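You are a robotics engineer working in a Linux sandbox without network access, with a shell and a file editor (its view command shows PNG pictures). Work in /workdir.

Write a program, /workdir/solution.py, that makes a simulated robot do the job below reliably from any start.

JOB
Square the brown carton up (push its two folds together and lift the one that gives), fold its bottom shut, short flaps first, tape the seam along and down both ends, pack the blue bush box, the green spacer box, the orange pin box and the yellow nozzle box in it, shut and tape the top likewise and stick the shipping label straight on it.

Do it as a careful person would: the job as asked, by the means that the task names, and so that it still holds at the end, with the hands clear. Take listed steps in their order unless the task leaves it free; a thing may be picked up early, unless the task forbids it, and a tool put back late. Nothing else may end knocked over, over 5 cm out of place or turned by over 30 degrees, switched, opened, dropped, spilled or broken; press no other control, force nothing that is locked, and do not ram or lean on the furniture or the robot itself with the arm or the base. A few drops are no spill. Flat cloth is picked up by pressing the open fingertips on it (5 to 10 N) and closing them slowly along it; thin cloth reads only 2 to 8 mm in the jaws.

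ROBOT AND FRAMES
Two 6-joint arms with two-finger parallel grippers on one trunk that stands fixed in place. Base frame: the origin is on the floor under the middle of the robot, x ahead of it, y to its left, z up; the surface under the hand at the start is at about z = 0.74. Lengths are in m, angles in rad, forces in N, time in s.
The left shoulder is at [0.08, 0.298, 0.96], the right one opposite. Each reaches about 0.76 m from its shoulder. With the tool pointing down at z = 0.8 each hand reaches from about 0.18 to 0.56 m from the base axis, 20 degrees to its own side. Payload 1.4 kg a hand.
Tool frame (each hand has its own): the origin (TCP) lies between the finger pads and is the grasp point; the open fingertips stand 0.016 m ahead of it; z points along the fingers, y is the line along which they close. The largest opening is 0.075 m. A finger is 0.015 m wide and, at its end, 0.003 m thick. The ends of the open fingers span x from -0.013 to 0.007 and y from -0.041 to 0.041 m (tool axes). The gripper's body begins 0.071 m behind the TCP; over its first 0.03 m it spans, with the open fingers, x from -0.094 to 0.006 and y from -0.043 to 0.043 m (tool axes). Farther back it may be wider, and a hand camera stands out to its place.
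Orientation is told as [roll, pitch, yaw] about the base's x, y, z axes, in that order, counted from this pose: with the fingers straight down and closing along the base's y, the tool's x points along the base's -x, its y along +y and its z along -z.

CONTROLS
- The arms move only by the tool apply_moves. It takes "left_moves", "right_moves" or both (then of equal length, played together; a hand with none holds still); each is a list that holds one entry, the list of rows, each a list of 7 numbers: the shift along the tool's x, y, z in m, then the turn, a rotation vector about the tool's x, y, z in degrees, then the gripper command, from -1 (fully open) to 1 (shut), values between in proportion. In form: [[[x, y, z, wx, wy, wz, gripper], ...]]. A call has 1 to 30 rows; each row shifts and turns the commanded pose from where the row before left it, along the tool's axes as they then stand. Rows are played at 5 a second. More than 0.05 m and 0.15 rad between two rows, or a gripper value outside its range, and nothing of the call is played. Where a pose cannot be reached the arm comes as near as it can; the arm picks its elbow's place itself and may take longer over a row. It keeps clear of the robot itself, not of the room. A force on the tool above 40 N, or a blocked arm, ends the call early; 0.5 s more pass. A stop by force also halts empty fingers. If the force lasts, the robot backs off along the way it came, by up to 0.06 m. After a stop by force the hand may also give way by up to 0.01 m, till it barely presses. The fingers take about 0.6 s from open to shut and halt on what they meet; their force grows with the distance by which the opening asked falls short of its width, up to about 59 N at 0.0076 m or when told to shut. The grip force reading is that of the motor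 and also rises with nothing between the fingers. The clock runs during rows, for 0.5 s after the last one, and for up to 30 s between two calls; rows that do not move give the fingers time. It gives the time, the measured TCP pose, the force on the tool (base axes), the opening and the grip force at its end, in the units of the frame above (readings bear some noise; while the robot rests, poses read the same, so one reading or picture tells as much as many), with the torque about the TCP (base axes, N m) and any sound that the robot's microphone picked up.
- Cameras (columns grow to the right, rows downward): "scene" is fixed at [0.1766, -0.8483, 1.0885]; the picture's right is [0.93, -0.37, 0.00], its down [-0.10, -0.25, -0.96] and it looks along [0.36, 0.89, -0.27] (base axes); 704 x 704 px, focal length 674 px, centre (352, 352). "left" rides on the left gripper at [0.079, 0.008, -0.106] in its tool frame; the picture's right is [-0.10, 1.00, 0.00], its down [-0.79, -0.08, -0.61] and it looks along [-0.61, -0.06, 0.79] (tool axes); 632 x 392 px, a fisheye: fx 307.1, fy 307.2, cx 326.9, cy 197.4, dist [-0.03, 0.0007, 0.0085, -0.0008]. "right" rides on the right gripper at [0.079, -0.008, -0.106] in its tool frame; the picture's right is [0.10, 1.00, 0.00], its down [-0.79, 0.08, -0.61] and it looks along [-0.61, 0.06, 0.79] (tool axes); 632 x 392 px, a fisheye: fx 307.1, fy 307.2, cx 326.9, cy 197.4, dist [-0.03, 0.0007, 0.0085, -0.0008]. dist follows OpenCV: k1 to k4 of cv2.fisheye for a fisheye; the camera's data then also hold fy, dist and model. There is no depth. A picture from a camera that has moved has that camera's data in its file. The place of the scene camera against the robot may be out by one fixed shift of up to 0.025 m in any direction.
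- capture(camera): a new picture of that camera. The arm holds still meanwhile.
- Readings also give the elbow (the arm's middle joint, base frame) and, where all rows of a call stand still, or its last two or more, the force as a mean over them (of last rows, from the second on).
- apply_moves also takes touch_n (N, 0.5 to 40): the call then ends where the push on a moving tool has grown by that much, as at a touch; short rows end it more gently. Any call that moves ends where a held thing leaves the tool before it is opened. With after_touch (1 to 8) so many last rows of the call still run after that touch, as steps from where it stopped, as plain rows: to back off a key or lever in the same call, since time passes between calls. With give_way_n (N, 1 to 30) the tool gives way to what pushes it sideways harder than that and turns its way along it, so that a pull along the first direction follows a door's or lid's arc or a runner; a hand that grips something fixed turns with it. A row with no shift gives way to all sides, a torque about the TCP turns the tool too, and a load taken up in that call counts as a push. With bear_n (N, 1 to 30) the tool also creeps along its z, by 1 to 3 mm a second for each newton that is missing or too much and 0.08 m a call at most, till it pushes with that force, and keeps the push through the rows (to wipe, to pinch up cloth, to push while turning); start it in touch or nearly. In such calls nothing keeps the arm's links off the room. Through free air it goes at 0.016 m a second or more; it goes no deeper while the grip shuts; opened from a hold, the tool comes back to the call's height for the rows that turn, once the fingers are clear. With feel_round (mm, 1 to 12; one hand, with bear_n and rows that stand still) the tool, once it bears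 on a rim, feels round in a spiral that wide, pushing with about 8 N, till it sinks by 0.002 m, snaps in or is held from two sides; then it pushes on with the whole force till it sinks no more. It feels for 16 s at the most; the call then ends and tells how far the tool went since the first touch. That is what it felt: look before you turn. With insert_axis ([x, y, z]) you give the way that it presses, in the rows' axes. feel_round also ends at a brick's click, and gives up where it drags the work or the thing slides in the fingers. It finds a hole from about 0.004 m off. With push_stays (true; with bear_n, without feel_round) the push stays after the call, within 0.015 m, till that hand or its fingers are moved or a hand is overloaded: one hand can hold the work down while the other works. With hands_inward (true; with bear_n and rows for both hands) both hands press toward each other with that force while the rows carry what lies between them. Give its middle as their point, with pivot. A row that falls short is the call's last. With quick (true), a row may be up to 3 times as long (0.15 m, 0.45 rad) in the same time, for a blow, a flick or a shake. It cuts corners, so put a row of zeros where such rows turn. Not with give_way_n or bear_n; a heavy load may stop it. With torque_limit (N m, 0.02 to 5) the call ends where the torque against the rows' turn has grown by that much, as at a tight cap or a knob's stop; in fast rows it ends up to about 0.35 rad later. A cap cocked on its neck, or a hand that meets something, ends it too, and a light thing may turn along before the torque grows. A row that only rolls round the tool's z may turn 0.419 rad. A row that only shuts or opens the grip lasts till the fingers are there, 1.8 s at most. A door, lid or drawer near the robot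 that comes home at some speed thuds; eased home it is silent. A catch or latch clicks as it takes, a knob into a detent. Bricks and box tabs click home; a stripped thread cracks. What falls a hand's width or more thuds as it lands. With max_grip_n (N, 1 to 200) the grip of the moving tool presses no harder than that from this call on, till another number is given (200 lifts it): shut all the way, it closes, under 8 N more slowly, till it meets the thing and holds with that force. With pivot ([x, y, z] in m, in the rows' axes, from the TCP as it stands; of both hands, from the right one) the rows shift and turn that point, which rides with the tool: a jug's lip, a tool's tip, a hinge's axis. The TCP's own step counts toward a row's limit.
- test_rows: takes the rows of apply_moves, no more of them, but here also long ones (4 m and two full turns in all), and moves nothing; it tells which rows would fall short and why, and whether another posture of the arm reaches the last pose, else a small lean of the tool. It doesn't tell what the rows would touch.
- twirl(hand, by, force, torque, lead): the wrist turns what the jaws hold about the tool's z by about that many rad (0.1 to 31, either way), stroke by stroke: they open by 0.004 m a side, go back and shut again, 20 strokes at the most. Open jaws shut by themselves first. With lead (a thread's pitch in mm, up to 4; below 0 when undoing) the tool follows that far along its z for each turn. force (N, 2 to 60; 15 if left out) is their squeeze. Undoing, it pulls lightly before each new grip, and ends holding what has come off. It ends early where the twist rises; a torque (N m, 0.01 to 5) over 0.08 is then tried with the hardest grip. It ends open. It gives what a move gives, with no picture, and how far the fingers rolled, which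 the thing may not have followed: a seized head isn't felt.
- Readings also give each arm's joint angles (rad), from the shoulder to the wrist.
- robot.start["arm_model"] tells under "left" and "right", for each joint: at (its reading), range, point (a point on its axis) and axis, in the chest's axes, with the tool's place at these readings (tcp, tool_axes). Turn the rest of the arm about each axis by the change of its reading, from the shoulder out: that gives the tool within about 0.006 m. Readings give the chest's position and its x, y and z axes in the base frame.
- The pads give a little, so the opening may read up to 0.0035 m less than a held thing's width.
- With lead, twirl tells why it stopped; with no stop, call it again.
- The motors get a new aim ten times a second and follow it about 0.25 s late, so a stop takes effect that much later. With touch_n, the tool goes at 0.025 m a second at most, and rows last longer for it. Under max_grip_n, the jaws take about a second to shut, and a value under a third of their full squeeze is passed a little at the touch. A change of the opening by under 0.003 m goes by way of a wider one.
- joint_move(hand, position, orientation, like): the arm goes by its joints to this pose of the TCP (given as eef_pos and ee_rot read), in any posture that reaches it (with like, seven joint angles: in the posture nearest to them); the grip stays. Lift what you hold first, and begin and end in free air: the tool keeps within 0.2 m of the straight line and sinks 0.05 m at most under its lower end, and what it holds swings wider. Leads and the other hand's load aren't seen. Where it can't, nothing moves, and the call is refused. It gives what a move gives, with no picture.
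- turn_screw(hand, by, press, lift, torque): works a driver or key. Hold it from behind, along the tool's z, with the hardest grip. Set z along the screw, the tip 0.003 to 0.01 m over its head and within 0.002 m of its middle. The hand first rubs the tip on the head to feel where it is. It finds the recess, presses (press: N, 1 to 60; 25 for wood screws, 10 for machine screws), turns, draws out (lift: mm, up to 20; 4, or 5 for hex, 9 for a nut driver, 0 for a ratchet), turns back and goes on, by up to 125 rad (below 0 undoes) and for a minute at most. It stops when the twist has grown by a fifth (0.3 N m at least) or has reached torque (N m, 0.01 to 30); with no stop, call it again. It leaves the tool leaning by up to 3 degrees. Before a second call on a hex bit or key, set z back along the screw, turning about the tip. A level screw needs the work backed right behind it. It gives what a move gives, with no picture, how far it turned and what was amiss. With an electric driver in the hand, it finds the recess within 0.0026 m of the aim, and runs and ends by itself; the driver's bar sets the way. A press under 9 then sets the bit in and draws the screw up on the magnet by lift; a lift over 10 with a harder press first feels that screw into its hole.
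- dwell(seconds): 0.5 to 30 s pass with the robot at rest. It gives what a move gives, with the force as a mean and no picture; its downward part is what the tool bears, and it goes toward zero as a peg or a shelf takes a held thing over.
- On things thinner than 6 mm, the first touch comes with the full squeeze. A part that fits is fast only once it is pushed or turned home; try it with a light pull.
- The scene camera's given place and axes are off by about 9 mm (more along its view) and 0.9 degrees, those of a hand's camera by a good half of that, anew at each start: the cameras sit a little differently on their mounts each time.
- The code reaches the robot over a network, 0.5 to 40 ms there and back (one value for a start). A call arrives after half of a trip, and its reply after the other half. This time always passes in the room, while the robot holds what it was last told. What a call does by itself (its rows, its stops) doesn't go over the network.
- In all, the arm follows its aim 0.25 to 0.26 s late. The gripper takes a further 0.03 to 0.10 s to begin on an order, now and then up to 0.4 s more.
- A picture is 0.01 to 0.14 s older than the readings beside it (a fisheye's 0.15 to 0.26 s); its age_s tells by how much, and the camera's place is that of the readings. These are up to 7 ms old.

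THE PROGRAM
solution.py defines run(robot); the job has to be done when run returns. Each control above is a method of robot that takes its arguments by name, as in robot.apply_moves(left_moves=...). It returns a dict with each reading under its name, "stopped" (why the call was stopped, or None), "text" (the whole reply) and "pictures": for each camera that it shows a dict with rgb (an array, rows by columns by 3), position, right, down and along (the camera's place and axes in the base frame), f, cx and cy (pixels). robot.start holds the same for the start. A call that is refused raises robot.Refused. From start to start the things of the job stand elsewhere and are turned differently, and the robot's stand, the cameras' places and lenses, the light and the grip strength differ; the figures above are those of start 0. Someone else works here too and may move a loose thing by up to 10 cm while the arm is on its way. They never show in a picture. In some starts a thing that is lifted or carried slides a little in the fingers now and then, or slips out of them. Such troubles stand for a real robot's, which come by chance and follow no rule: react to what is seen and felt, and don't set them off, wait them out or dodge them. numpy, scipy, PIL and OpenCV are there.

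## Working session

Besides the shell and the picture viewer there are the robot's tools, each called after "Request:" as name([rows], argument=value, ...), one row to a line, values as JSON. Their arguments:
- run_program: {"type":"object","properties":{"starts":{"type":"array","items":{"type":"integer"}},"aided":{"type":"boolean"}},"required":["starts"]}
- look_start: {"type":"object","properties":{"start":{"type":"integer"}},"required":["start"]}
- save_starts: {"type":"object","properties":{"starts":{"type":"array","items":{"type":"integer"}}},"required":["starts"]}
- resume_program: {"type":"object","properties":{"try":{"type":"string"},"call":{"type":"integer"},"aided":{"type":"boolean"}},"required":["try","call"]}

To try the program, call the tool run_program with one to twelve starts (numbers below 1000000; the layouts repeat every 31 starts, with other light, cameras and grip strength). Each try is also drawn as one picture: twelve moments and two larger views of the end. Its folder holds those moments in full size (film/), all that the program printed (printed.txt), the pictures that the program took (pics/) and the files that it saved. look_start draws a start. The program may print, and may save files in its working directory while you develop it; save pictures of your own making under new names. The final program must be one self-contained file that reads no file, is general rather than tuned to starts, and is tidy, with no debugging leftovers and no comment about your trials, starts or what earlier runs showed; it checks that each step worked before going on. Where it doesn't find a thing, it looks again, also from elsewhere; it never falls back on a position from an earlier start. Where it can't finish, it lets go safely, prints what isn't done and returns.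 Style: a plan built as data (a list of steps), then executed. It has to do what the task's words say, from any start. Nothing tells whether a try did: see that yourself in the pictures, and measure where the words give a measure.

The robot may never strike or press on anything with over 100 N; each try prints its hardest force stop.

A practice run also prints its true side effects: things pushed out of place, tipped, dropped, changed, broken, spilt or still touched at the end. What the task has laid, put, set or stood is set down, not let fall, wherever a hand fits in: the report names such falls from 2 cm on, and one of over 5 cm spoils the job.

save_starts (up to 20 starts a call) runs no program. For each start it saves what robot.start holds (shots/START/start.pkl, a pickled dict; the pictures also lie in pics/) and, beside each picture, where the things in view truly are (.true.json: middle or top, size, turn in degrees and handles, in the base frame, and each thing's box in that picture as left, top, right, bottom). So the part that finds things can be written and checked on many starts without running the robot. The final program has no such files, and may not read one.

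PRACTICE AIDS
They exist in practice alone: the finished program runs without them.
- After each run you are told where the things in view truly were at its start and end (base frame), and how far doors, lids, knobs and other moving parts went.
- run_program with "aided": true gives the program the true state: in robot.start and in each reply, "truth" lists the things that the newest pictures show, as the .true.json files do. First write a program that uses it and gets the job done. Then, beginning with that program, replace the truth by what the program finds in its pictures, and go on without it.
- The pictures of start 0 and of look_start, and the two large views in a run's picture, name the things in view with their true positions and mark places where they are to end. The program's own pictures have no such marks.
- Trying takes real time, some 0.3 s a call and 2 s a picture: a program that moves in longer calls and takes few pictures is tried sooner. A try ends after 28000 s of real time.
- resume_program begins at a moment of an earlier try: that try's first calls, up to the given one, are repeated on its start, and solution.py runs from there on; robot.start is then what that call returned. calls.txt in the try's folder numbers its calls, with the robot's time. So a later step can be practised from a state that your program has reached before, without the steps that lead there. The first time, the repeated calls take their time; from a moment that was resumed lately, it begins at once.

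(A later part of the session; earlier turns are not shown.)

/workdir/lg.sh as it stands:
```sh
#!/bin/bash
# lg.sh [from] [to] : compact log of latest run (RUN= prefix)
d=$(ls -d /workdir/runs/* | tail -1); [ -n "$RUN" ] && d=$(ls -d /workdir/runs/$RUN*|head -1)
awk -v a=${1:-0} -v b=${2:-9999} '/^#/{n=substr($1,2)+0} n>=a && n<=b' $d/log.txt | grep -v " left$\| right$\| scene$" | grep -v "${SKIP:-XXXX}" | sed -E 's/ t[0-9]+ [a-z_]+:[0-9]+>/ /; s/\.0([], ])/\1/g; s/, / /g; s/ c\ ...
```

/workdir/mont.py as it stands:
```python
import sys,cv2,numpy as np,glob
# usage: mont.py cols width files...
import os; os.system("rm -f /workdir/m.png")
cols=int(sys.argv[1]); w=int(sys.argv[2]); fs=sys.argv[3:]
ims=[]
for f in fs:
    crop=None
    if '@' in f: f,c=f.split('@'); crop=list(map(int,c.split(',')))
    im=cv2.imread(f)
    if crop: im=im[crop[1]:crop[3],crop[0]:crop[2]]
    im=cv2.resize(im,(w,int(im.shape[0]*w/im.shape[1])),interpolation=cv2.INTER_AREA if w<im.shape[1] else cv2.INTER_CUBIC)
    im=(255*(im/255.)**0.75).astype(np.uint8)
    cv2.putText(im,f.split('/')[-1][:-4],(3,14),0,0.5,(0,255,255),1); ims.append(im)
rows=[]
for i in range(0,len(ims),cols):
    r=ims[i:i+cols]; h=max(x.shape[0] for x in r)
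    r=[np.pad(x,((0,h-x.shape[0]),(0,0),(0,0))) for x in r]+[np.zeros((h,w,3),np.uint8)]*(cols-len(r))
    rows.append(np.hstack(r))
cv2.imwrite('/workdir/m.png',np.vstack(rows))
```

```bash
cd /workdir; RUN=071_start3 SKIP="a0.[0-4]" W=135 ./lg.sh 60 124 | awk 'NR<19 || NR>24'; python3 mont.py 3 560 runs/071_start3/o11[3-6]_{left,right}.png runs/071_start3/o11[3-7]_scene.png
```

```text
#60 :78 |r [254 -101 1060] F[1 2 2] w50 in[427 -121 921] y-104 rw=90
   fit card [431 -118] [-103 -2 -0 -1 6 1 -1 -0 -1 -0] a0.85 n449
#64 t135 :3 rw=90
== 4 bring it to the working place
#65 :78 |r [265 -330 1022] F[2 0 1] w50 rw=90
#66 :78 |l [351 -76 1052] F[2 -2 2] w45.4 rw=90
   fit card [430 -116] [-103 -1 3 -2 -1 -0 -1 0 -1 -0] a0.83 n442
#70 :45 |l [347 -71 1002] F[-1 1 0] w2.5 in[425 -121 921] y-104 rw=90
#71 :69 |l [333 -175 1063] F[-1 3 -1] w44.6 in[424 -107 921] y-33 rw=78
   fit card [439 -113] [-31 12 1 -1 -0 -2 -0 -1 0 2] a0.88 n469
#75 :78 |r [265 -330 1022] F[-1 1 1] w50 in[424 -107 921] y-33 rw=78
#76 :78 |l [445 -32 1058] F[0 0 0] w44.6 in[424 -107 921] y-33 rw=78
   fit card [443 -114] [-32 13 -0 -2 1 0 -1 -2 -0 -0] a0.86 n547
#80 :45 |l [451 -34 1007] F[0 0 0] w2.9 in[425 -104 921] y-34 rw=78
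#81 :69 |l [419 -18 1059] F[-4 3 -2] w44.6 rw=83
   fit card [425 -99] [-29 8 -0 -2 0 1 -0 -1 -0 -0] a0.90 n473
#85 t164 :3 in[413 -97 921] y-30 rw=83
== 5 fold the bottom shut
#94 :88 |l [301 -78 997] F[-6 7 0] |r [514 -159 986] F[8 -2 1] in[424 -104 921] y-30 lbf=13 rbf=19 rw=89
#95 :88 |l [313 -83 990] F[-6 4 1] |r [504 -156 982] F[11 -1 2] in[429 -107 921] y-30 lbf=27 rbf=30 rw=94
#96 :88 |l [326 -95 988] F[-7 5 0] |r [484 -143 976] F[7 0 4] in[440 -114 921] y-27 fbf=-2 lbf=35 rbf=59 rw=94
#97 :88 |l [335 -101 980] F[-5 2 2] |r [481 -142 965] F[8 0 4] in[441 -116 921] y-27 fbf=-3 lbf=48 rbf=68 rw=93
#98 :88 |l [341 -104 970] F[-7 5 5] |r [478 -140 955] F[4 1 6] in[440 -115 921] y-27 fbf=-2 lbf=63 rbf=76 rw=93
#99 :88 |l [345 -106 956] F[-6 4 3] |r [471 -138 940] F[2 -1 4] in[439 -115 921] y-27 lbf=86 rbf=88 rw=92
#100 :88 |l [347 -106 946] F[-2 1 6] |r [465 -138 928] F[3 0 3] in[440 -115 921] y-27 lbf=102 rbf=97 rw=92
#101 :91 |l [373 -78 926] F[-1 3 2] in[440 -114 921] y-27 lbf=118 rbf=71 rw=92
#102 :91 |l [357 -74 910] F[0 1 2] in[440 -114 921] y-27 lbf=141 rbf=71 rw=93
#103 :91 |l [345 -68 895] F[4 -5 2] in[438 -113 921] y-27 lbf=160 rbf=71 rw=93
#104 :91 |l [339 -65 890] F[0 2 0] in[438 -113 921] y-27 lbf=169 rbf=71 rw=93
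#105 :91 |l [337 -64 889] F[2 1 2] in[437 -112 921] y-26 lbf=170 rbf=71 rw=93
#106 :92 |l [341 -79 1052] F[-1 2 -2] in[437 -112 921] y-26 lbf=103 rbf=70 rw=92
#107 :98 |l [367 22 1054] F[2 -3 2] w45 in[437 -113 921] y-26 lbf=102 rbf=70 rw=92
   fit card [432 -111] [-27 -2 90 6 90 -2 0 1 -1 0] a0.75 n316
#111 :102 |l [369 9 1012] F[2 -2 1] w2.9 in[437 -111 921] y-27 lbf=102 rbf=69 rw=92
#112 :103 |l [365 -2 1010] F[0 3 2] w2.9 in[437 -112 921] y-27 bbf=10 lbf=102 rbf=69 rw=92
#113 :103 |l [358 -16 1016] F[-1 3 4] w2.9 c[394 -198 877] t87 in[434 -123 925] y-28 bbf=13 lbf=102 rbf=69 rw=92
#114 :103 |l [353 -26 1018] F[-1 5 8] w4.3 c[398 -203 876] t85 in[435 -129 928] y-27 bbf=13 lbf=102 rbf=69 rw=92
#115 :103 |l [353 -26 1016] F[-1 2 10] w4.3 c[398 -204 876] t85 in[435 -130 928] y-26 bbf=13 lbf=102 rbf=69 rw=92
#116 :105 |r [355 -219 994] F[0 0 2] c[397 -206 876] t84 in[434 -133 929] y-27 bbf=14 ftf=2 lbf=102 rbf=70 rw=92
#117 :106 |l [348 -36 1011] F[-2 3 15] w7.9 c[395 -214 873] t85 in[431 -140 925] y-26 bbf=14 ftf=11 lbf=102 rbf=70 rw=92
#118 :106 |l [344 -40 1005] F[-4 5 16] w12.2 c[401 -218 871] t85 in[433 -142 923] y-23 bbf=14 ftf=16 lbf=102 rbf=71 rw=92
#119 :106 |l [340 -44 1001] F[-4 8 15] w15.5 c[405 -221 870] t85 in[434 -144 922] y-21 bbf=15 ftf=19 lbf=102 rbf=71 rw=92
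#120 :107 |l [342 -34 998] F[-4 11 16] w16.6 |r [372 -208 992] F[2 -11 0] c[421 -208 872] t87 in[444 -126 920] y-16 bbf=15 ftf=17 lbf=1
#121 :107 |l [343 -28 998] F[-2 19 14] w17.3 |r [380 -199 994] F[0 -20 1] c[429 -199 873] t88 in[449 -117 921] y-14 bbf=15 ftf=14 lbf=1
#122 :109 |r [396 -188 934] F[-1 -3 0] c[455 -173 878] t82 in[463 -94 934] y-8 bbf=15 ftf=6 lbf=102 rbf=72 rw=92stopped in row 3 (right
#123 :110 |l [341 25 1107] F[-1 2 -1] w74.9 bbf=3 ftf=5 lbf=102 rbf=48 rw=89
#124 :113 |l [331 10 1005] F[-1 1 2] w74.9 bbf=3 ftf=6 lbf=102 rbf=48 rw=89[ WARN:0@0.015] global loadsave.cpp:275 findDecoder imread_('runs/071_start3/o11[3-6]_left.png'): can't open/read file: check file path/integrity
Traceback (most recent call last):
  File "/workdir/mont.py", line 11, in <module>
    im=cv2.resize(im,(w,int(im.shape[0]*w/im.shape[1])),interpolation=cv2.INTER_AREA if w<im.shape[1] else cv2.INTER_CUBIC)
                            ^^^^^^^^
AttributeError: 'NoneType' object has no attribute 'shape'
```

View /workdir/m.png

```text
The path /workdir/m.png does not exist. Please provide a valid path.
```

```bash
cd /workdir && ls && wc -l src/*.py && cat dev.py h.py lg.sh v.sh ed.py
```

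```text
__pycache__
anch.pk
b1.py
b2.py
camerr.pk
dev.py
ed.py
g.py
h.py
k1.py
lay.png
lay.py
lay2.py
layouts.pk
lf.sh
lg.sh
m1.png
m2.png
matches.pk
mont.py
o1.txt
o2.txt
old
old2
p1.py
p2.py
p3.py
p4.py
p5.py
p6.py
p7.py
pics
rows.pk
runs
s1.py
s2.py
s3.py
s4.py
shots
sim.py
solution.py
src
start0
t3.py
t4.py
t5.py
tr.py
v.sh
z.png
  343 src/a_motion.py
  102 src/b_camera.py
  226 src/c_fit.py
  134 src/d_things.py
   64 src/e_poses.py
  169 src/f_bench.py
  173 src/g_job.py
  107 src/h_boxes.py
  222 src/i_carton.py
  123 src/j_flaps.py
  191 src/k_tape.py
   47 src/l_pack.py
  127 src/m_label.py
   36 src/z_plan.py
 2064 total
import glob, os, sys, time, pickle, traceback, shutil
SRC=os.environ.get('SRC','/workdir/src')
_text=''
for _f in sorted(glob.glob(SRC+'/*.py')):
    _t=open(_f).read(); _text+=_t; exec(compile(_t, _f, 'exec'))
del run
np.set_printoptions(precision=3,suppress=True,linewidth=170)
mm=lambda v:'['+' '.join('%d'%round(1000*x) for x in np.ravel(v))+']'
rd=lambda v:'['+' '.join('%d'%round(x) for x in np.ravel(v))+']'
def draw(im,v,pts,col=(0,255,0),s=1,closed=False,pose=None):
    pts=np.array(pts,float)
    if closed: pts=np.vstack([pts,pts[:1]])
    P=np.vstack([np.linspace(a,b,12) for a,b in zip(pts[:-1],pts[1:])])
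    uv=(v.project(P,pose)+.5)*s-.5
    cv2.polylines(im,[np.round(np.clip(uv,-5000,5000)*8).astype(np.int32)],False,col,1,cv2.LINE_AA,3)
def canvas(v,s=1): return cv2.resize(np.ascontiguousarray(v.rgb[...,::-1]),None,fx=s,fy=s,interpolation=cv2.INTER_CUBIC)
def overlay(v,shapes,s=1):
    im=canvas(v,s); h=cv2.resize(v.hidden.astype(np.uint8),im.shape[1::-1])>0; im[h]=im[h]*.7
    for sh in shapes:
        if sh.carrier and not len(sh.values) and sh.carrier!=v.name: continue
        C=sh.build(sh.values); C=v.tools[sh.carrier]@C if sh.carrier else C
        for c,F in sh.parts:
            for f in F: draw(im,v,C[list(f)],s=s,closed=True)
    return im
class Proxy:
    def __init__(s,robot): s.robot,s.start,s.Refused,s.n,s.t=robot,robot.start,robot.Refused,0,robot.start['t']; s.T={}; s.now={}; s.job=None; s.note(robot.start); s.log=open('log.txt','w',1)
    def note(s,r):
        s.t=r.get('t',s.t)
        if r.get('truth'): s.now={x['name']:x for x in r['truth']}; s.T.update(s.now)
    def __getattr__(s,name):
        def call(**k):
            r=getattr(s.robot,name)(**k); s.n+=1; s.note(r)
            who=[f for f in traceback.extract_stack()[:-1] if '/src' in f.filename and 'a_motion' not in f.filename and 'c_fit' not in f.filename or f.filename.endswith('solution.py')]
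            o='#%d t%.0f %s'%(s.n,s.t,'>'.join('%s:%d'%(f.name,f.lineno) for f in who[-2:]))
            if name=='capture': r['pictures'][k['camera']]['call']=s.n; s.log.write(o+' '+k['camera']+'\n'); return r
            notes=[l[:130] for l in r['text'].split('\n') if not l.startswith(('left_','right_','t:','chest','stops so')) and 'joints allow' not in l]
            if [x for x in notes if x not in('heard: rip','heard: snap') and 'as much as was asked' not in x]: print('  NOTE',o,*notes)
            for h in HANDS:
                if h+'_moves' in k: o+=' |%s %s F%s w%.1f'%(h[0],mm(r[h+'_eef_pos']),rd(r[h+'_contact_force']),1000*r[h+'_gripper_width'])
            s.log.write(o+' '+carton_text(s.now)+' '.join(notes)+'\n')
            return r
        return call
def carton_text(T):
    o=''
    for n,x in T.items():
        if n=='brown carton inside': o+='in%s y%s '%(mm(x['top']),x['yaw'])
        elif n=='brown carton': o+='c%s t%s '%(mm(x['centre']),x['tilt'])
    return o+' '.join('%s=%.0f'%(''.join(w[0] for w in n.split()[2:]),x['now']) for n,x in sorted(T.items()) if 'now' in x and (abs(x['now'])>2 or 'right wall' in n) and 'left wall' not in n and 'back wall' not in n)
R=None; DRAWN={}
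_view=Sight.view
def view(self,name,picture):
    v=_view(self,name,picture); v.call=picture.get('call',0)
    if R:
        pickle.dump(dict(name=name,pic=picture,T=R.now,last={k:x for k,x in self.arms.last.items() if k not in('pictures','truth')},errors=self.errors,white=self.white),open('v%03d.pkl'%v.call,'wb'))
        DRAWN[v.call]=(v,{})
    return v
Sight.view=view
_fit=Sight.fit
def fit(self,views,shapes,*a,**k):
    _fit(self,views,shapes,*a,**k)
    if R:
        for v in views:
            for sh in shapes: DRAWN.setdefault(v.call,(v,{}))[1][str(sh.parts)[:40]+str(sh.carrier)]=sh
        if max(sh.agreement for sh in shapes)>.3: R.log.write('   fit '+' '.join('%s %s %s a%.2f n%d'%(sh.parts[0][0],mm(sh.values[:2]),np.round(sh.values[2:],3 if sh.carrier else 0).tolist(),sh.agreement,sh.sought) for sh in shapes if len(sh.values))+'\n')
Sight.fit=fit
def flush():
    for c,(v,sh) in DRAWN.items(): cv2.imwrite('o%03d_%s.png'%(c,v.name),overlay(v,sh.values()))
    DRAWN.clear()
def save(job,i):
    a=job.arms; r,l=a.robot,a.last; a.robot=None; a.last={k:x for k,x in l.items() if k not in('pictures','truth')}
    pickle.dump((job,i,R.n,R.T),open('state_%02d_%d_%.1f.pk'%(i,R.n,R.t),'wb')); a.robot,a.last=r,l
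def begin(robot,state=None):
    global R
    R=Proxy(robot); i=0
    if robot.start['t']>1:
        best=None
        for f in sorted(glob.glob('/workdir/runs/*/state_*.pk')):
            if abs(float(f.split('_')[-1][:-3])-robot.start['t'])<8:
                x=pickle.load(open(f,'rb')); e=sum(np.abs(vec(*x[0].arms.last[h+'_eef_pos'])-robot.start[h+'_eef_pos']).sum() for h in HANDS)+.002*abs(float(f.split('_')[-1][:-3])-robot.start['t'])
                if best is None or e<=best[0]: best=(e,f,x)
        job,i,R.n,T=best[2]; R.T={**T,**R.T}; print('from',best[1][14:],'%.4f'%best[0]); job.arms.robot=R; job.arms.last=robot.start
    else: job=Job(R)
    R.job=job; return job,i
def harness(robot,last=99,after=None):
    job,i=begin(robot)
    try:
        for i in range(i,min(last+1,len(PLAN))):
            title,step,*a=PLAN[i]; R.log.write('== %d %s\n'%(i,title)); step(job,*a); flush()
            job.arms.last=R.dwell(seconds=.5); save(job,i+1); print('%d#%d'%(i,R.n),end=' ')
        if after: after(job,R)
        if last==99: lab(job,'DONE')
    except Failed as e: print('FAILED',i,'#%d'%R.n,e)
    except Exception: print(traceback.format_exc()[-900:])
    flush()
def report(job,name):
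    B=job.bench
    if name=='survey': return 'edge %.2f end %.2f bin%s sq%s %d w%s'%(B.edge,B.end,mm(B.bin.p[:2]),mm(B.squaring.p[:2]),round(B.squaring.yaw),mm(B.work.p[:2]))
    return carton_text(R.now) if name!='make_room' else ''
def state(run,i):
    return pickle.load(open(glob.glob('/workdir/runs/%s*/state_%02d_*'%(run,i))[0],'rb'))
def loadview(f):
    d=pickle.load(open(f,'rb'))
    class X: start=dict(d['last'],pictures={})
    S=Sight(Arms(X)); S.white=d['white']; S.errors=d['errors']; S.arms.offsets={h:S.errors[S.SLOTS[h]][:6] for h in HANDS}
    return S.view(d['name'],d['pic']),S,d['T']
def show(job,tag='',frame=None,hands=HANDS,at=TIP):
    A=job.arms; F=frame or Pose(); o='%s #%d'%(tag,R.n)
    for h in hands:
        m=A.pose(h); p=at[h] if isinstance(at,dict) else at
        o+=' |%s %s r%s F%s'%(h[0],mm(F.inv()@(m@p)),rd(F.R.T@np.degrees(rotvec(m.R@A.aim(h).R.T))),rd(F.R.T@A.force(h)))
    print(o,carton_text(R.now))
def mark(job,i):
    job.arms.last=R.dwell(seconds=.5); save(job,i); print('mark #%d'%R.n)
def snap(job,*cams): job.sight.look(*(cams or ['scene'])); flush()
def ang(n):
    v=[x['now'] for k,x in R.now.items() if k.endswith(n)]
    return v[0] if v else None
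FINE={}
_play=Arms.play
def play(self,legs,**k):
    names=[f.name for f in traceback.extract_stack()]
    hit=[n for n in names if n in FINE]
    if not hit or 'swing' in names: return _play(self,legs,**k)
    for leg in legs:
        r=_play(self,[leg],**k)
        if FINE[hit[-1]]: snap(R.job,*FINE[hit[-1]].split())
        if r: return r
Arms.play=play
_begin=begin
def begin(robot):
    job,i=_begin(robot)
    for k,v in vars(Bench()).items(): vars(job.bench).setdefault(k,v)
    return job,i
def true_gun(A,gr):
    x=[x for x in A.last['truth'] if 'gun' in x['name']][0]; G=A.pose('right')@gr.inv()
    def mk(v): return Pose(G.p+v[:3],Rotation.from_rotvec(v[3:]).as_matrix()@G.R)
    def f(v):
        g=mk(v); r=[(g@vec(.0934,.017,0)-x['centre'])/.0003,[(np.degrees(np.arccos(g.R[2,2]))-x['tilt'])/.3,wrap(g.yaw-x['yaw'])/.3*min(1,3*np.hypot(*g.R[:2,0]))],v[:3]/.01,v[3:]/.03]
        if 'handles' in x: r.append((g.p-x['handles'][0])/.0003)
        return np.concatenate(r)
    return mk(least_squares(f,np.zeros(6)).x)
def gs(job,t=''):
    A=job.arms; K=job.bench.standing; gr=TAPING_GRIP
    f=lambda g:'%s s%.0f h%.0f t%.0f'%(mm(g@ROLLER),np.degrees(np.arcsin(g.R[2,2])),np.degrees(np.arcsin(g.R[0,2])),np.degrees(np.arctan2(g.R[0,0],-g.R[2,0])))
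    try: tr=f(K.inv()@true_gun(A,gr))
    except Exception: tr='?'
    c=R.now.get('brown carton')
    o='%s r%s true%s c%s %s'%(t,mm(K.inv()@A.pose('right')@gr.inv()@ROLLER),tr,mm(K.inv()@vec(*c['centre'])) if c else '',A.heard)
    q=arm_posture('right',A.pose('right'))[0]; J=twists('right',q); P=A.pose('right'); g=P@gr.inv()
    tau=STIFFNESS*(arm_posture('right',A.aim('right'))[0]-q)-J@np.r_[GUN_WEIGHT,np.cross(g@GUN_MIDDLE-P.p,GUN_WEIGHT)]
    M=J[:,:3]+np.cross(J[:,3:],g@ROLLER-P.p); w=vec(1,1,1,8,8,8)[:,None]; o+=' E'+rd(K.R.T@np.linalg.lstsq(M*w,tau*w[:,0],rcond=None)[0])
    open('gun.txt','a').write(o+'\n')
def trace_gun():
    _go=Arms.go
    def go(self,hand,*a,**k):
        r=_go(self,hand,*a,**k)
        if 'roll_tape' in [f.name for f in traceback.extract_stack()]: gs(R.job,str(R.n))
        return r
    Arms.go=go
_tc=tape_contrast
def tape_contrast(*a):
    r=_tc(*a)
    if R: R.log.write(('%.2f'%r if r is not None else '-')+(' ' if a[2] is not SEAM[-1][0] else ' contrast\n'))
    return r
def lab(job,t=''):
    x=R.now.get('shipping label'); K=job.bench.standing
    print(t,R.n,x and '%s %s %s y%.1f t%s %s'%(mm(x['centre']),mm(K.inv()@vec(*x['centre'])),mm(x['size']),wrap(x['yaw']+90-K.yaw,180),x['tilt'],x['foot_top_z']),'tip',mm(K.inv()@job.arms.pose('left')@TIP),'w%.1f'%(1000*job.arms.width('left')),job.arms.heard)
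import sys; sys.path.insert(0,'/workdir')
from dev import *
def run(robot): harness(robot)
#!/bin/bash
# lg.sh [from] [to] : compact log of latest run (RUN= prefix)
d=$(ls -d /workdir/runs/* | tail -1); [ -n "$RUN" ] && d=$(ls -d /workdir/runs/$RUN*|head -1)
awk -v a=${1:-0} -v b=${2:-9999} '/^#/{n=substr($1,2)+0} n>=a && n<=b' $d/log.txt | grep -v " left$\| right$\| scene$" | grep -v "${SKIP:-XXXX}" | sed -E 's/ t[0-9]+ [a-z_]+:[0-9]+>/ /; s/\.0([], ])/\1/g; s/, / /g; s/ c\[[-0-9 ]*\] t90//; s/w0 //g; s/ [a-z]bf=90//g; s/ [a-z_]*:([0-9]+) / :\1 /' | cut -c1-${W:-170}
#!/bin/bash
# v.sh cols width crop glob... (latest run)
d=$(ls -d /workdir/runs/* | tail -1); [ -n "$RUN" ] && d=$(ls -d /workdir/runs/$RUN*); cd $d
rm -f /workdir/m.png; c=$1; w=$2; crop=$3; shift 3; fs=""
for g in "$@"; do for f in $g; do if [[ $f == *scene* && $crop != - ]]; then fs="$fs $f@$crop"; else fs="$fs $f"; fi; done; done
python3 /workdir/mont.py $c $w $fs
def sub(f,a,b,n=1):
    import glob
    p=glob.glob('/workdir/src/'+f+'*')[0] if len(f)==1 else f; s=open(p).read()
    assert s.count(a)>=1,('missing',a[:60]); assert n!=1 or s.count(a)==1,('several',a[:60])
    open(p,'w').write(s.replace(a,b))
def cut(f,a,b,new):
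    import glob
    p=glob.glob('/workdir/src/'+f+'*')[0] if len(f)==1 else f; s=open(p).read()
    i=s.index(a); j=s.index(b,i+1) if b else len(s)
    open(p,'w').write(s[:i]+new+s[j:])
```

```bash
cd /workdir && cat src/a_*.py src/e_*.py
```

```text
from contextlib import suppress
from functools import lru_cache, partial
from itertools import islice, product

import cv2
import numpy as np
from scipy import ndimage
from scipy.optimize import least_squares
from scipy.spatial.transform import Rotation

HANDS = ("left", "right")
SIDE = {"left": 1.0, "right": -1.0}
TABLE = 0.74
EX, EY, EZ = np.eye(3)
DOWN = np.diag([-1.0, 1.0, -1.0])
OPENING = 0.075
WRIST = np.array([-0.044, 0.0, -0.1663])
UPPER_ARM, FOREARM, WRIST_LINK, BEND = 0.264, 0.2522, 0.074, 0.24
JOINT_RANGE = np.array([[-2.58, 2.58], [-1.536, 2.059], [0.035, 3.054],
                        [-1.536, 1.536], [0.035, 3.107], [-2.059, 2.059]])
STIFFNESS = np.array([325.0, 320.0, 320.0, 13.5, 13.5, 11.0])
TIP = np.array([0.0, 0.0, 0.016])
CAMERA = np.array([0.079, 0.0, -0.106])


class Failed(Exception):
    """A step could not be done."""


def vec(*values):
    return np.array(values, float)


def unit(v):
    v = np.asarray(v, float)
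    return v / np.linalg.norm(v)


def turn(axis, degrees):
    return cv2.Rodrigues(unit(axis) * np.radians(degrees))[0]


def sin(degrees):
    return np.sin(np.radians(degrees))


def cos(degrees):
    return np.cos(np.radians(degrees))


def rotvec(matrix):
    return Rotation.from_matrix(matrix).as_rotvec()


def wrap(degrees, period=360.0):
    return (degrees + period / 2) % period - period / 2


class Pose:
    """A rigid placement; `a @ b` chains placements or maps points."""

    def __init__(self, p=(0, 0, 0), R=None):
        self.p = np.array(p, float)
        self.R = np.eye(3) if R is None else np.array(R, float)

    def __matmul__(self, other):
        if isinstance(other, Pose):
            return Pose(self.p + self.R @ other.p, self.R @ other.R)
        return np.asarray(other, float) @ self.R.T + self.p

    def inv(self):
        return Pose(-self.R.T @ self.p, self.R.T)

    def moved(self, shift):
        return Pose(self.p + shift, self.R)

    def ahead(self, distance):
        return self.moved(self.R[:, 2] * distance)

    def turned(self, axis, degrees, about=None):
        about = self.p if about is None else np.asarray(about, float)
        R = turn(axis, degrees)
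        return Pose(about + R @ (self.p - about), R @ self.R)

    def toward(self, other, share):
        step = Rotation.from_rotvec(share * rotvec(self.R.T @ other.R)).as_matrix()
        return Pose(self.p + share * (other.p - self.p), self.R @ step)

    def apart(self, other):
        return np.linalg.norm(other.p - self.p), np.linalg.norm(rotvec(self.R.T @ other.R))

    @property
    def yaw(self):
        return np.degrees(np.arctan2(self.R[1, 0], self.R[0, 0]))


def tool_axes(along, closing):
    """Tool orientation with the fingers pointing `along` and tool y near `closing`."""
    z = unit(along)
    y = unit(np.asarray(closing, float) - z * np.dot(closing, z))
    return np.column_stack([np.cross(y, z), y, z])


def hanging(yaw=0.0, lean=0.0):
    """Fingers down, tips leaning ahead by `lean`, the whole turned by `yaw`."""
    return turn(EZ, yaw) @ turn(EY, -lean) @ DOWN


def shoulder(hand):
    return vec(0.06, 0.3 * SIDE[hand], 0.96)


def bearing(hand, point):
    d = np.asarray(point)[:2] - shoulder(hand)[:2]
    return np.degrees(np.arctan2(d[1], d[0]))


def arm_posture(hand, pose):
    """Joint angles, room left to the nearest joint end (rad) and the arm's joint points."""
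    wrist = pose @ WRIST
    d = wrist - shoulder(hand)
    azimuth = np.arctan2(d[1], d[0])
    out = vec(np.cos(azimuth), np.sin(azimuth), 0)
    across = vec(-out[1], out[0], 0)
    z = pose.R[:, 2]
    swing = np.arcsin(np.clip(z @ across, -1, 1))
    pitch = np.arctan2(z[2], z @ out)
    link = out * np.cos(pitch) + EZ * np.sin(pitch)
    normal = np.cross(across, link)
    roll = np.arctan2(np.cross(normal, pose.R[:, 0]) @ z, normal @ pose.R[:, 0])
    root = shoulder(hand) + 0.02 * out
    end = wrist - WRIST_LINK * link
    r, h = (end - root) @ out, (end - root)[2]
    cosine = (r * r + h * h - UPPER_ARM ** 2 - FOREARM ** 2) / (2 * UPPER_ARM * FOREARM)
    elbow = np.arccos(np.clip(cosine, -1, 1))
    rise = np.arctan2(h, r) + np.arctan2(FOREARM * np.sin(elbow), UPPER_ARM + FOREARM * np.cos(elbow))
    q = vec(-SIDE[hand] * azimuth, np.pi / 2 - rise, elbow + BEND, rise - elbow - pitch - BEND,
            np.pi / 2 + SIDE[hand] * swing, -SIDE[hand] * roll)
    room = min(np.min(q - JOINT_RANGE[:, 0]), np.min(JOINT_RANGE[:, 1] - q), 2.0 * (0.985 - cosine))
    joints = [root, root + UPPER_ARM * (out * np.cos(rise) + EZ * np.sin(rise)), end, wrist]
    return q, room, joints


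def arm_pose(hand, q):
    """The tool pose at the given joint angles."""
    lean = np.degrees(np.pi - q[1] - q[2] - q[3])
    R = hanging(np.degrees(-SIDE[hand] * q[0]), lean)
    out = turn(EZ, np.degrees(-SIDE[hand] * q[0])) @ EX
    wrist = shoulder(hand) + 0.02 * out + WRIST_LINK * R[:, 2]
    for length, rise in ((UPPER_ARM, np.pi / 2 - q[1]), (FOREARM, np.pi / 2 - q[1] - q[2] + BEND)):
        wrist += length * (out * np.cos(rise) + EZ * np.sin(rise))
    R = R @ turn(EX, -SIDE[hand] * np.degrees(q[4] - np.pi / 2)) @ turn(EZ, -SIDE[hand] * np.degrees(q[5]))
    return Pose(wrist - R @ WRIST, R)


def joint_room(hand, pose):
    return arm_posture(hand, pose)[1]


def twists(hand, q):
    """How the tool shifts and turns with each joint."""
    pose = arm_pose(hand, q)
    others = [arm_pose(hand, q + step) for step in 1e-5 * np.eye(6)]
    return np.array([np.r_[other.p - pose.p, rotvec(other.R @ pose.R.T)] for other in others]) / 1e-5


def reachable_angles(hand, pose, offsets=0.0):
    """Joint readings for the pose, turned as little as need be about the fingertips."""
    q = arm_posture(hand, pose)[0]
    low, high = JOINT_RANGE[:, 0] + vec(0.02, 0.02, 0.42, 0.02, 0.02, 0.02), JOINT_RANGE[:, 1] - 0.02
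    if np.all((q - offsets > low) & (q - offsets < high)):
        return q - offsets

    def misses(angles):
        other = arm_pose(hand, angles + offsets)
        return np.r_[other @ TIP - pose @ TIP, 0.03 * rotvec(pose.R.T @ other.R)]

    return least_squares(misses, np.clip(q - offsets, low + 0.01, high - 0.01), bounds=(low, high), max_nfev=15).x


def loaded(hand, pose, force, at=None, moment=(0, 0, 0)):
    """The pose to command so that the soft arm stands at `pose` while it exerts a force at a point."""
    q = reachable_angles(hand, pose)
    lever = (pose @ TIP if at is None else at) - pose.p
    return arm_pose(hand, q + twists(hand, q) @ np.r_[force, np.cross(lever, force) + moment] / STIFFNESS)


def fingertip(point, axes, across=0.0):
    """The tool pose that puts the fingers' end, `across` off their middle, on a point."""
    return Pose(point - axes @ (TIP + across * EY), axes)


def chain(start, end, count):
    return np.linspace(start, end, count)


@lru_cache(maxsize=64)
def gripper_balls(gap):
    """Balls (x, y, z, radius in tool axes) that fill the gripper and its camera."""
    balls = [chain((-0.044, 0, -0.10, 0.031), (-0.044, 0, -0.166, 0.033), 4),
             chain((-0.01, 0, -0.135, 0.008), (0.07, 0, -0.128, 0.008), 6), [(0.09, 0, -0.118, 0.017)]]
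    balls += [chain((-0.08, y, -0.071, 0.015), (-0.008, y, -0.071, 0.015), 4) for y in (-0.03, 0, 0.03)]
    for side in (-1, 1):
        for x, z, r in ((-0.002, 0.013, 0.003), (-0.007, 0.004, 0.004), (0.001, 0.004, 0.004), (-0.012, -0.008, 0.005),
                        (0, -0.008, 0.006), (-0.025, -0.023, 0.007), (-0.003, -0.024, 0.009), (-0.005, -0.043, 0.012),
                        (-0.04, -0.04, 0.01), (-0.065, -0.05, 0.008), (-0.086, -0.055, 0.008)):
            balls.append([(x, side * (gap / 2 + r), z, r)])
    return np.vstack(balls)


def carried(pose, balls):
    return np.c_[pose @ balls[:, :3], balls[:, 3]]


def arm_balls(hand, pose, gap):
    """Balls (base frame) that fill the whole arm."""
    root, elbow, end, wrist = arm_posture(hand, pose)[2]
    motor = unit(np.cross(wrist - end, np.cross(EZ, root - shoulder(hand))))
    bend = unit(np.cross(end - elbow, np.cross(EZ, root - shoulder(hand))))
    links = ((wrist, end, 0.036, 3), (wrist + 0.04 * motor, wrist + 0.07 * motor, 0.034, 2),
             (end, elbow + 0.06 * bend, 0.036, 8), (elbow, root, 0.042, 7))
    return np.vstack([carried(pose, gripper_balls(gap))] + [chain((*a, r), (*b, r), n) for a, b, r, n in links])


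def ball_gap(some, others):
    return np.min(np.linalg.norm(some[:, None, :3] - others[:, :3], axis=2) - some[:, None, 3] - others[:, 3])


def body_gap(hand, pose, balls):
    """How far balls that ride with the tool keep from the shoulders and their own upper arm."""
    root, elbow, *_ = arm_posture(hand, pose)[2]
    body = [chain((*root, 0.06), (*elbow, 0.05), 6), chain((0.05, -0.3, 0.94, 0.08), (0.05, 0.3, 0.94, 0.08), 2)]
    return ball_gap(carried(pose, balls), np.vstack(body))


class Arms:
    """Turns true tool poses into the rows that the robot plays, allowing for the joints' offsets."""

    def __init__(self, robot):
        self.robot = robot
        self.last = robot.start
        self.offsets = {h: np.zeros(6) for h in HANDS}
        self.sent = {h: self.reading(h) for h in HANDS}
        self.gap = {h: self.width(h) for h in HANDS}
        self.heard = ""

    def reading(self, hand):
        R = Rotation.from_euler("xyz", self.last[hand + "_ee_rot"]).as_matrix()
        return Pose(self.last[hand + "_eef_pos"], R @ DOWN)

    def corrected(self, hand, pose):
        return arm_pose(hand, arm_posture(hand, pose)[0] + self.offsets[hand])

    def pose(self, hand):
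        return self.corrected(hand, self.reading(hand))

    def aim(self, hand):
        return self.corrected(hand, self.sent[hand])

    def width(self, hand):
        return self.last[hand + "_gripper_width"]

    def force(self, hand):
        return np.array(self.last.get(hand + "_mean force", self.last[hand + "_contact_force"]))

    def play(self, legs, speed=0.2, spin=40.0, **options):
        """Each leg names a pose and/or a gap ("left_gap") per hand, and may set speed, spin or rows.

        Returns why the move ended early, or None."""
        hands = [h for h in HANDS if any(h in leg or h + "_gap" in leg for leg in legs)]
        at, gap = {h: self.aim(h) for h in hands}, dict(self.gap)
        track = []
        for leg in legs:
            count = leg.get("rows", 1)
            for h in hands:
                far, angle = at[h].apart(leg.get(h, at[h]))
                count = max(count, far / min(0.046, leg.get("speed", speed) / 5),
                            angle / min(0.14, np.radians(leg.get("spin", spin)) / 5))
                gap[h] = leg.get(h + "_gap", gap[h])
            for share in np.linspace(0, 1, int(np.ceil(count - 1e-6)) + 1)[1:]:
                poses = {h: arm_pose(h, reachable_angles(h, at[h].toward(leg.get(h, at[h]), share), self.offsets[h]))
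                         for h in hands}
                before = track[-1][0] if track else self.sent
                parts = 1 + int(max(np.max(before[h].apart(poses[h]) / vec(0.0495, 0.149)) for h in hands))
                track += [({h: before[h].toward(poses[h], (i + 1) / parts) for h in hands}, dict(gap))
                          for i in range(parts)]
            at = {h: leg.get(h, at[h]) for h in hands}
        self.heard = ""
        for first in range(0, len(track), 30):
            rows, sent = {h: [] for h in hands}, dict(self.sent)
            for poses, gaps in track[first:first + 30]:
                for h in hands:
                    step = sent[h].inv() @ poses[h]
                    grip = float(np.clip(1 - 2 * gaps[h] / OPENING, -1, 1))
                    rows[h].append([*step.p.tolist(), *np.degrees(rotvec(step.R)).tolist(), grip])
                    sent[h], self.gap[h] = poses[h], gaps[h]
            self.last = self.robot.apply_moves(**{h + "_moves": [rows[h]] for h in hands}, **options)
            self.sent = sent
            self.heard += " ".join(line for line in self.last["text"].splitlines() if "heard" in line)
            if self.last["stopped"] or "out of reach" in self.last["text"]:
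                self.sent.update({h: self.reading(h) for h in hands})
                return self.last["stopped"] or "out of reach"
        return None

    def go(self, hand, *poses, gap=None, **options):
        legs = [{hand: pose} for pose in poses]
        if gap is not None:
            legs[0][hand + "_gap"] = gap
        return self.play(legs, **options)

    def lag(self, hand, pose):
        return np.linalg.norm(self.pose(hand) @ TIP - pose @ TIP)

    def follow(self, legs, force=9.0, **options):
        """Play the legs one by one, each time aiming further by what the arms gave way, up to about `force`."""
        most = force * vec(0.5, 0.6, 0.4, 0.24, 0.18, 0.1) / STIFFNESS
        for leg in legs:
            further = {}
            for h in set(HANDS) & set(leg):
                give = arm_posture(h, self.aim(h))[0] - arm_posture(h, self.pose(h))[0]
                further[h] = arm_pose(h, reachable_angles(h, leg[h]) + np.clip(0.9 * give, -most, most))
            trouble = self.play([{**leg, **further}], **options)
            if trouble or any(self.lag(h, leg[h]) > 0.025 for h in further):
                return trouble or "held up"
        return None

    def bear(self, hand, pose, force):
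        """Press with a force on a surface that lies about where the pose has the fingertips."""
        self.go(hand, pose, loaded(hand, pose, 0.6 * force), speed=0.08)
        met = pose.moved(unit(force) * (unit(force) @ (self.pose(hand) @ TIP - pose @ TIP)))
        self.go(hand, loaded(hand, met, force), speed=0.08)
        return met

    def swing(self, *goals, **options):
        """Free move through the given legs along straight lines in joint space."""
        at, legs = {h: arm_posture(h, self.aim(h))[0] for h in HANDS}, []
        for goal in goals:
            ends = {h: reachable_angles(h, goal[h]) for h in HANDS if h in goal}
            count = 1 + int(max(np.abs(q - at[h]).max() for h, q in ends.items()) / 0.1)
            legs += [{**goal, **{h: arm_pose(h, at[h] + (q - at[h]) * (i + 1) / count) for h, q in ends.items()}}
                     for i in range(count)]
            at.update(ends)
        return self.play(legs, speed=0.3, spin=42.0, **options)


CRADLE_GAP = 0.014
CLAMP_GAP = 0.05


def cradle_gap(hand, angle):
    return CRADLE_GAP if angle < 30 else {"left": 0.002, "right": 0.032}[hand]


def cradle(hand, tube, angle=0.0, off=0.0, up=0.0):
    """The slightly open fingers round a fold of the lying carton, whose end walls stand at `angle`.

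    With the inner finger resting on the flat carton, the outer one's tip is level with the fold's hinge,
    where a push opens it best. `tube` is the middle of the wall on the table."""
    if hand == "left":
        tilt = np.interp(angle, (0, 4, 22, 45), (18, 26, 40, 32))
        tip = vec(0, LONG / 2 + 0.006 * (angle >= 30), 0.003)
    else:
        tilt, depth = np.interp(angle, (0, 4, 30), (17, 25, 38)), np.interp(angle, (22, 60, 90), (0, 0.004, 0.012))
        slope, beyond = max(angle, 90 - tilt), np.interp(angle, (22, 45), (0, BOARD))
        fold = vec(0, -LONG / 2, BOARD) + turn(EX, -max(angle, 2)) @ vec(0, -SHORT, -beyond)
        tip = fold + vec(0, depth * cos(slope) / sin(slope), -depth)
    axes = turn(EX, -SIDE[hand] * tilt) @ hanging(0, 3 + 14 * sin(min(angle, 90)) * (hand == "right"))
    return tube @ fingertip(tip + vec(0, SIDE[hand] * off, up), axes, SIDE[hand] * cradle_gap(hand, angle) / 2)


def clamp(hand, middle, half, pitch, slant):
    """Both fingertips on a wall `half` beside `middle`, turned by `pitch` about the line between the hands."""
    inward, ahead = -SIDE[hand] * EY, vec(sin(pitch), 0, -cos(pitch))
    axes = tool_axes(sin(slant) * inward + cos(slant) * ahead, np.cross(ahead, inward))
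    return middle @ fingertip(-half * inward, axes)


def watching(hand, target, place):
    """The pose at `place` from which the hand's camera sees the target clear of the fingers, and how poorly."""
    yaw = np.degrees(np.arctan2(*(target - place)[1::-1]))
    for lean in range(-10, 80, 4):
        pose = Pose(place, hanging(yaw, lean))
        x, _, along = pose.inv() @ target - CAMERA
        if -x < 0.42 * along and joint_room(hand, pose) > 0.1:
            return pose, abs(0.38 + x / along)
    return pose, np.inf


def box_grips(size, ways):
    """For each (lean, roll, skew, shift) and either end: its cost, the pose that takes a box and how it then sits."""
    grips = []
    for (lean, roll, skew, shift), end in product(ways, (0, 180)):
        tip = vec(shift + 0.01 * sin(lean), 0, max(0.013, size[2] - 0.02) + 0.006 * sin(lean) ** 2)
        take = fingertip(tip + 0.01 * abs(sin(roll)) * EZ, turn(EZ, skew) @ turn(EX, roll) @ hanging(0, lean))
        cost = abs(lean - 30) / 20 + (roll / 12) ** 2 + (skew / 15) ** 2 + (shift / 0.015) ** 2
        grips.append((cost, placed(0, 0, end, 0) @ take, fingertip(tip, hanging(0, lean))))
    return sorted(grips, key=lambda grip: grip[0])


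PACKING_WAYS = tuple(product((22, 32, 40, 47), (0, -10, 10, -18, 18), (0, -18, 18), (0, 0.012)))
ANY_WAYS = tuple(product((-10, 5, 22, 35, 45, 52, 57), (0, -10, 10, -20, 20), (0, -20, 20), (0, 0.012, -0.014, -0.026)))


def backed_off(pose, distance):
    """The pose drawn back and up within the plane between the fingers."""
    up = unit(EZ - pose.R[:, 1] * pose.R[2, 1])
    return pose.moved(distance * unit(up - pose.R[:, 2]))
```

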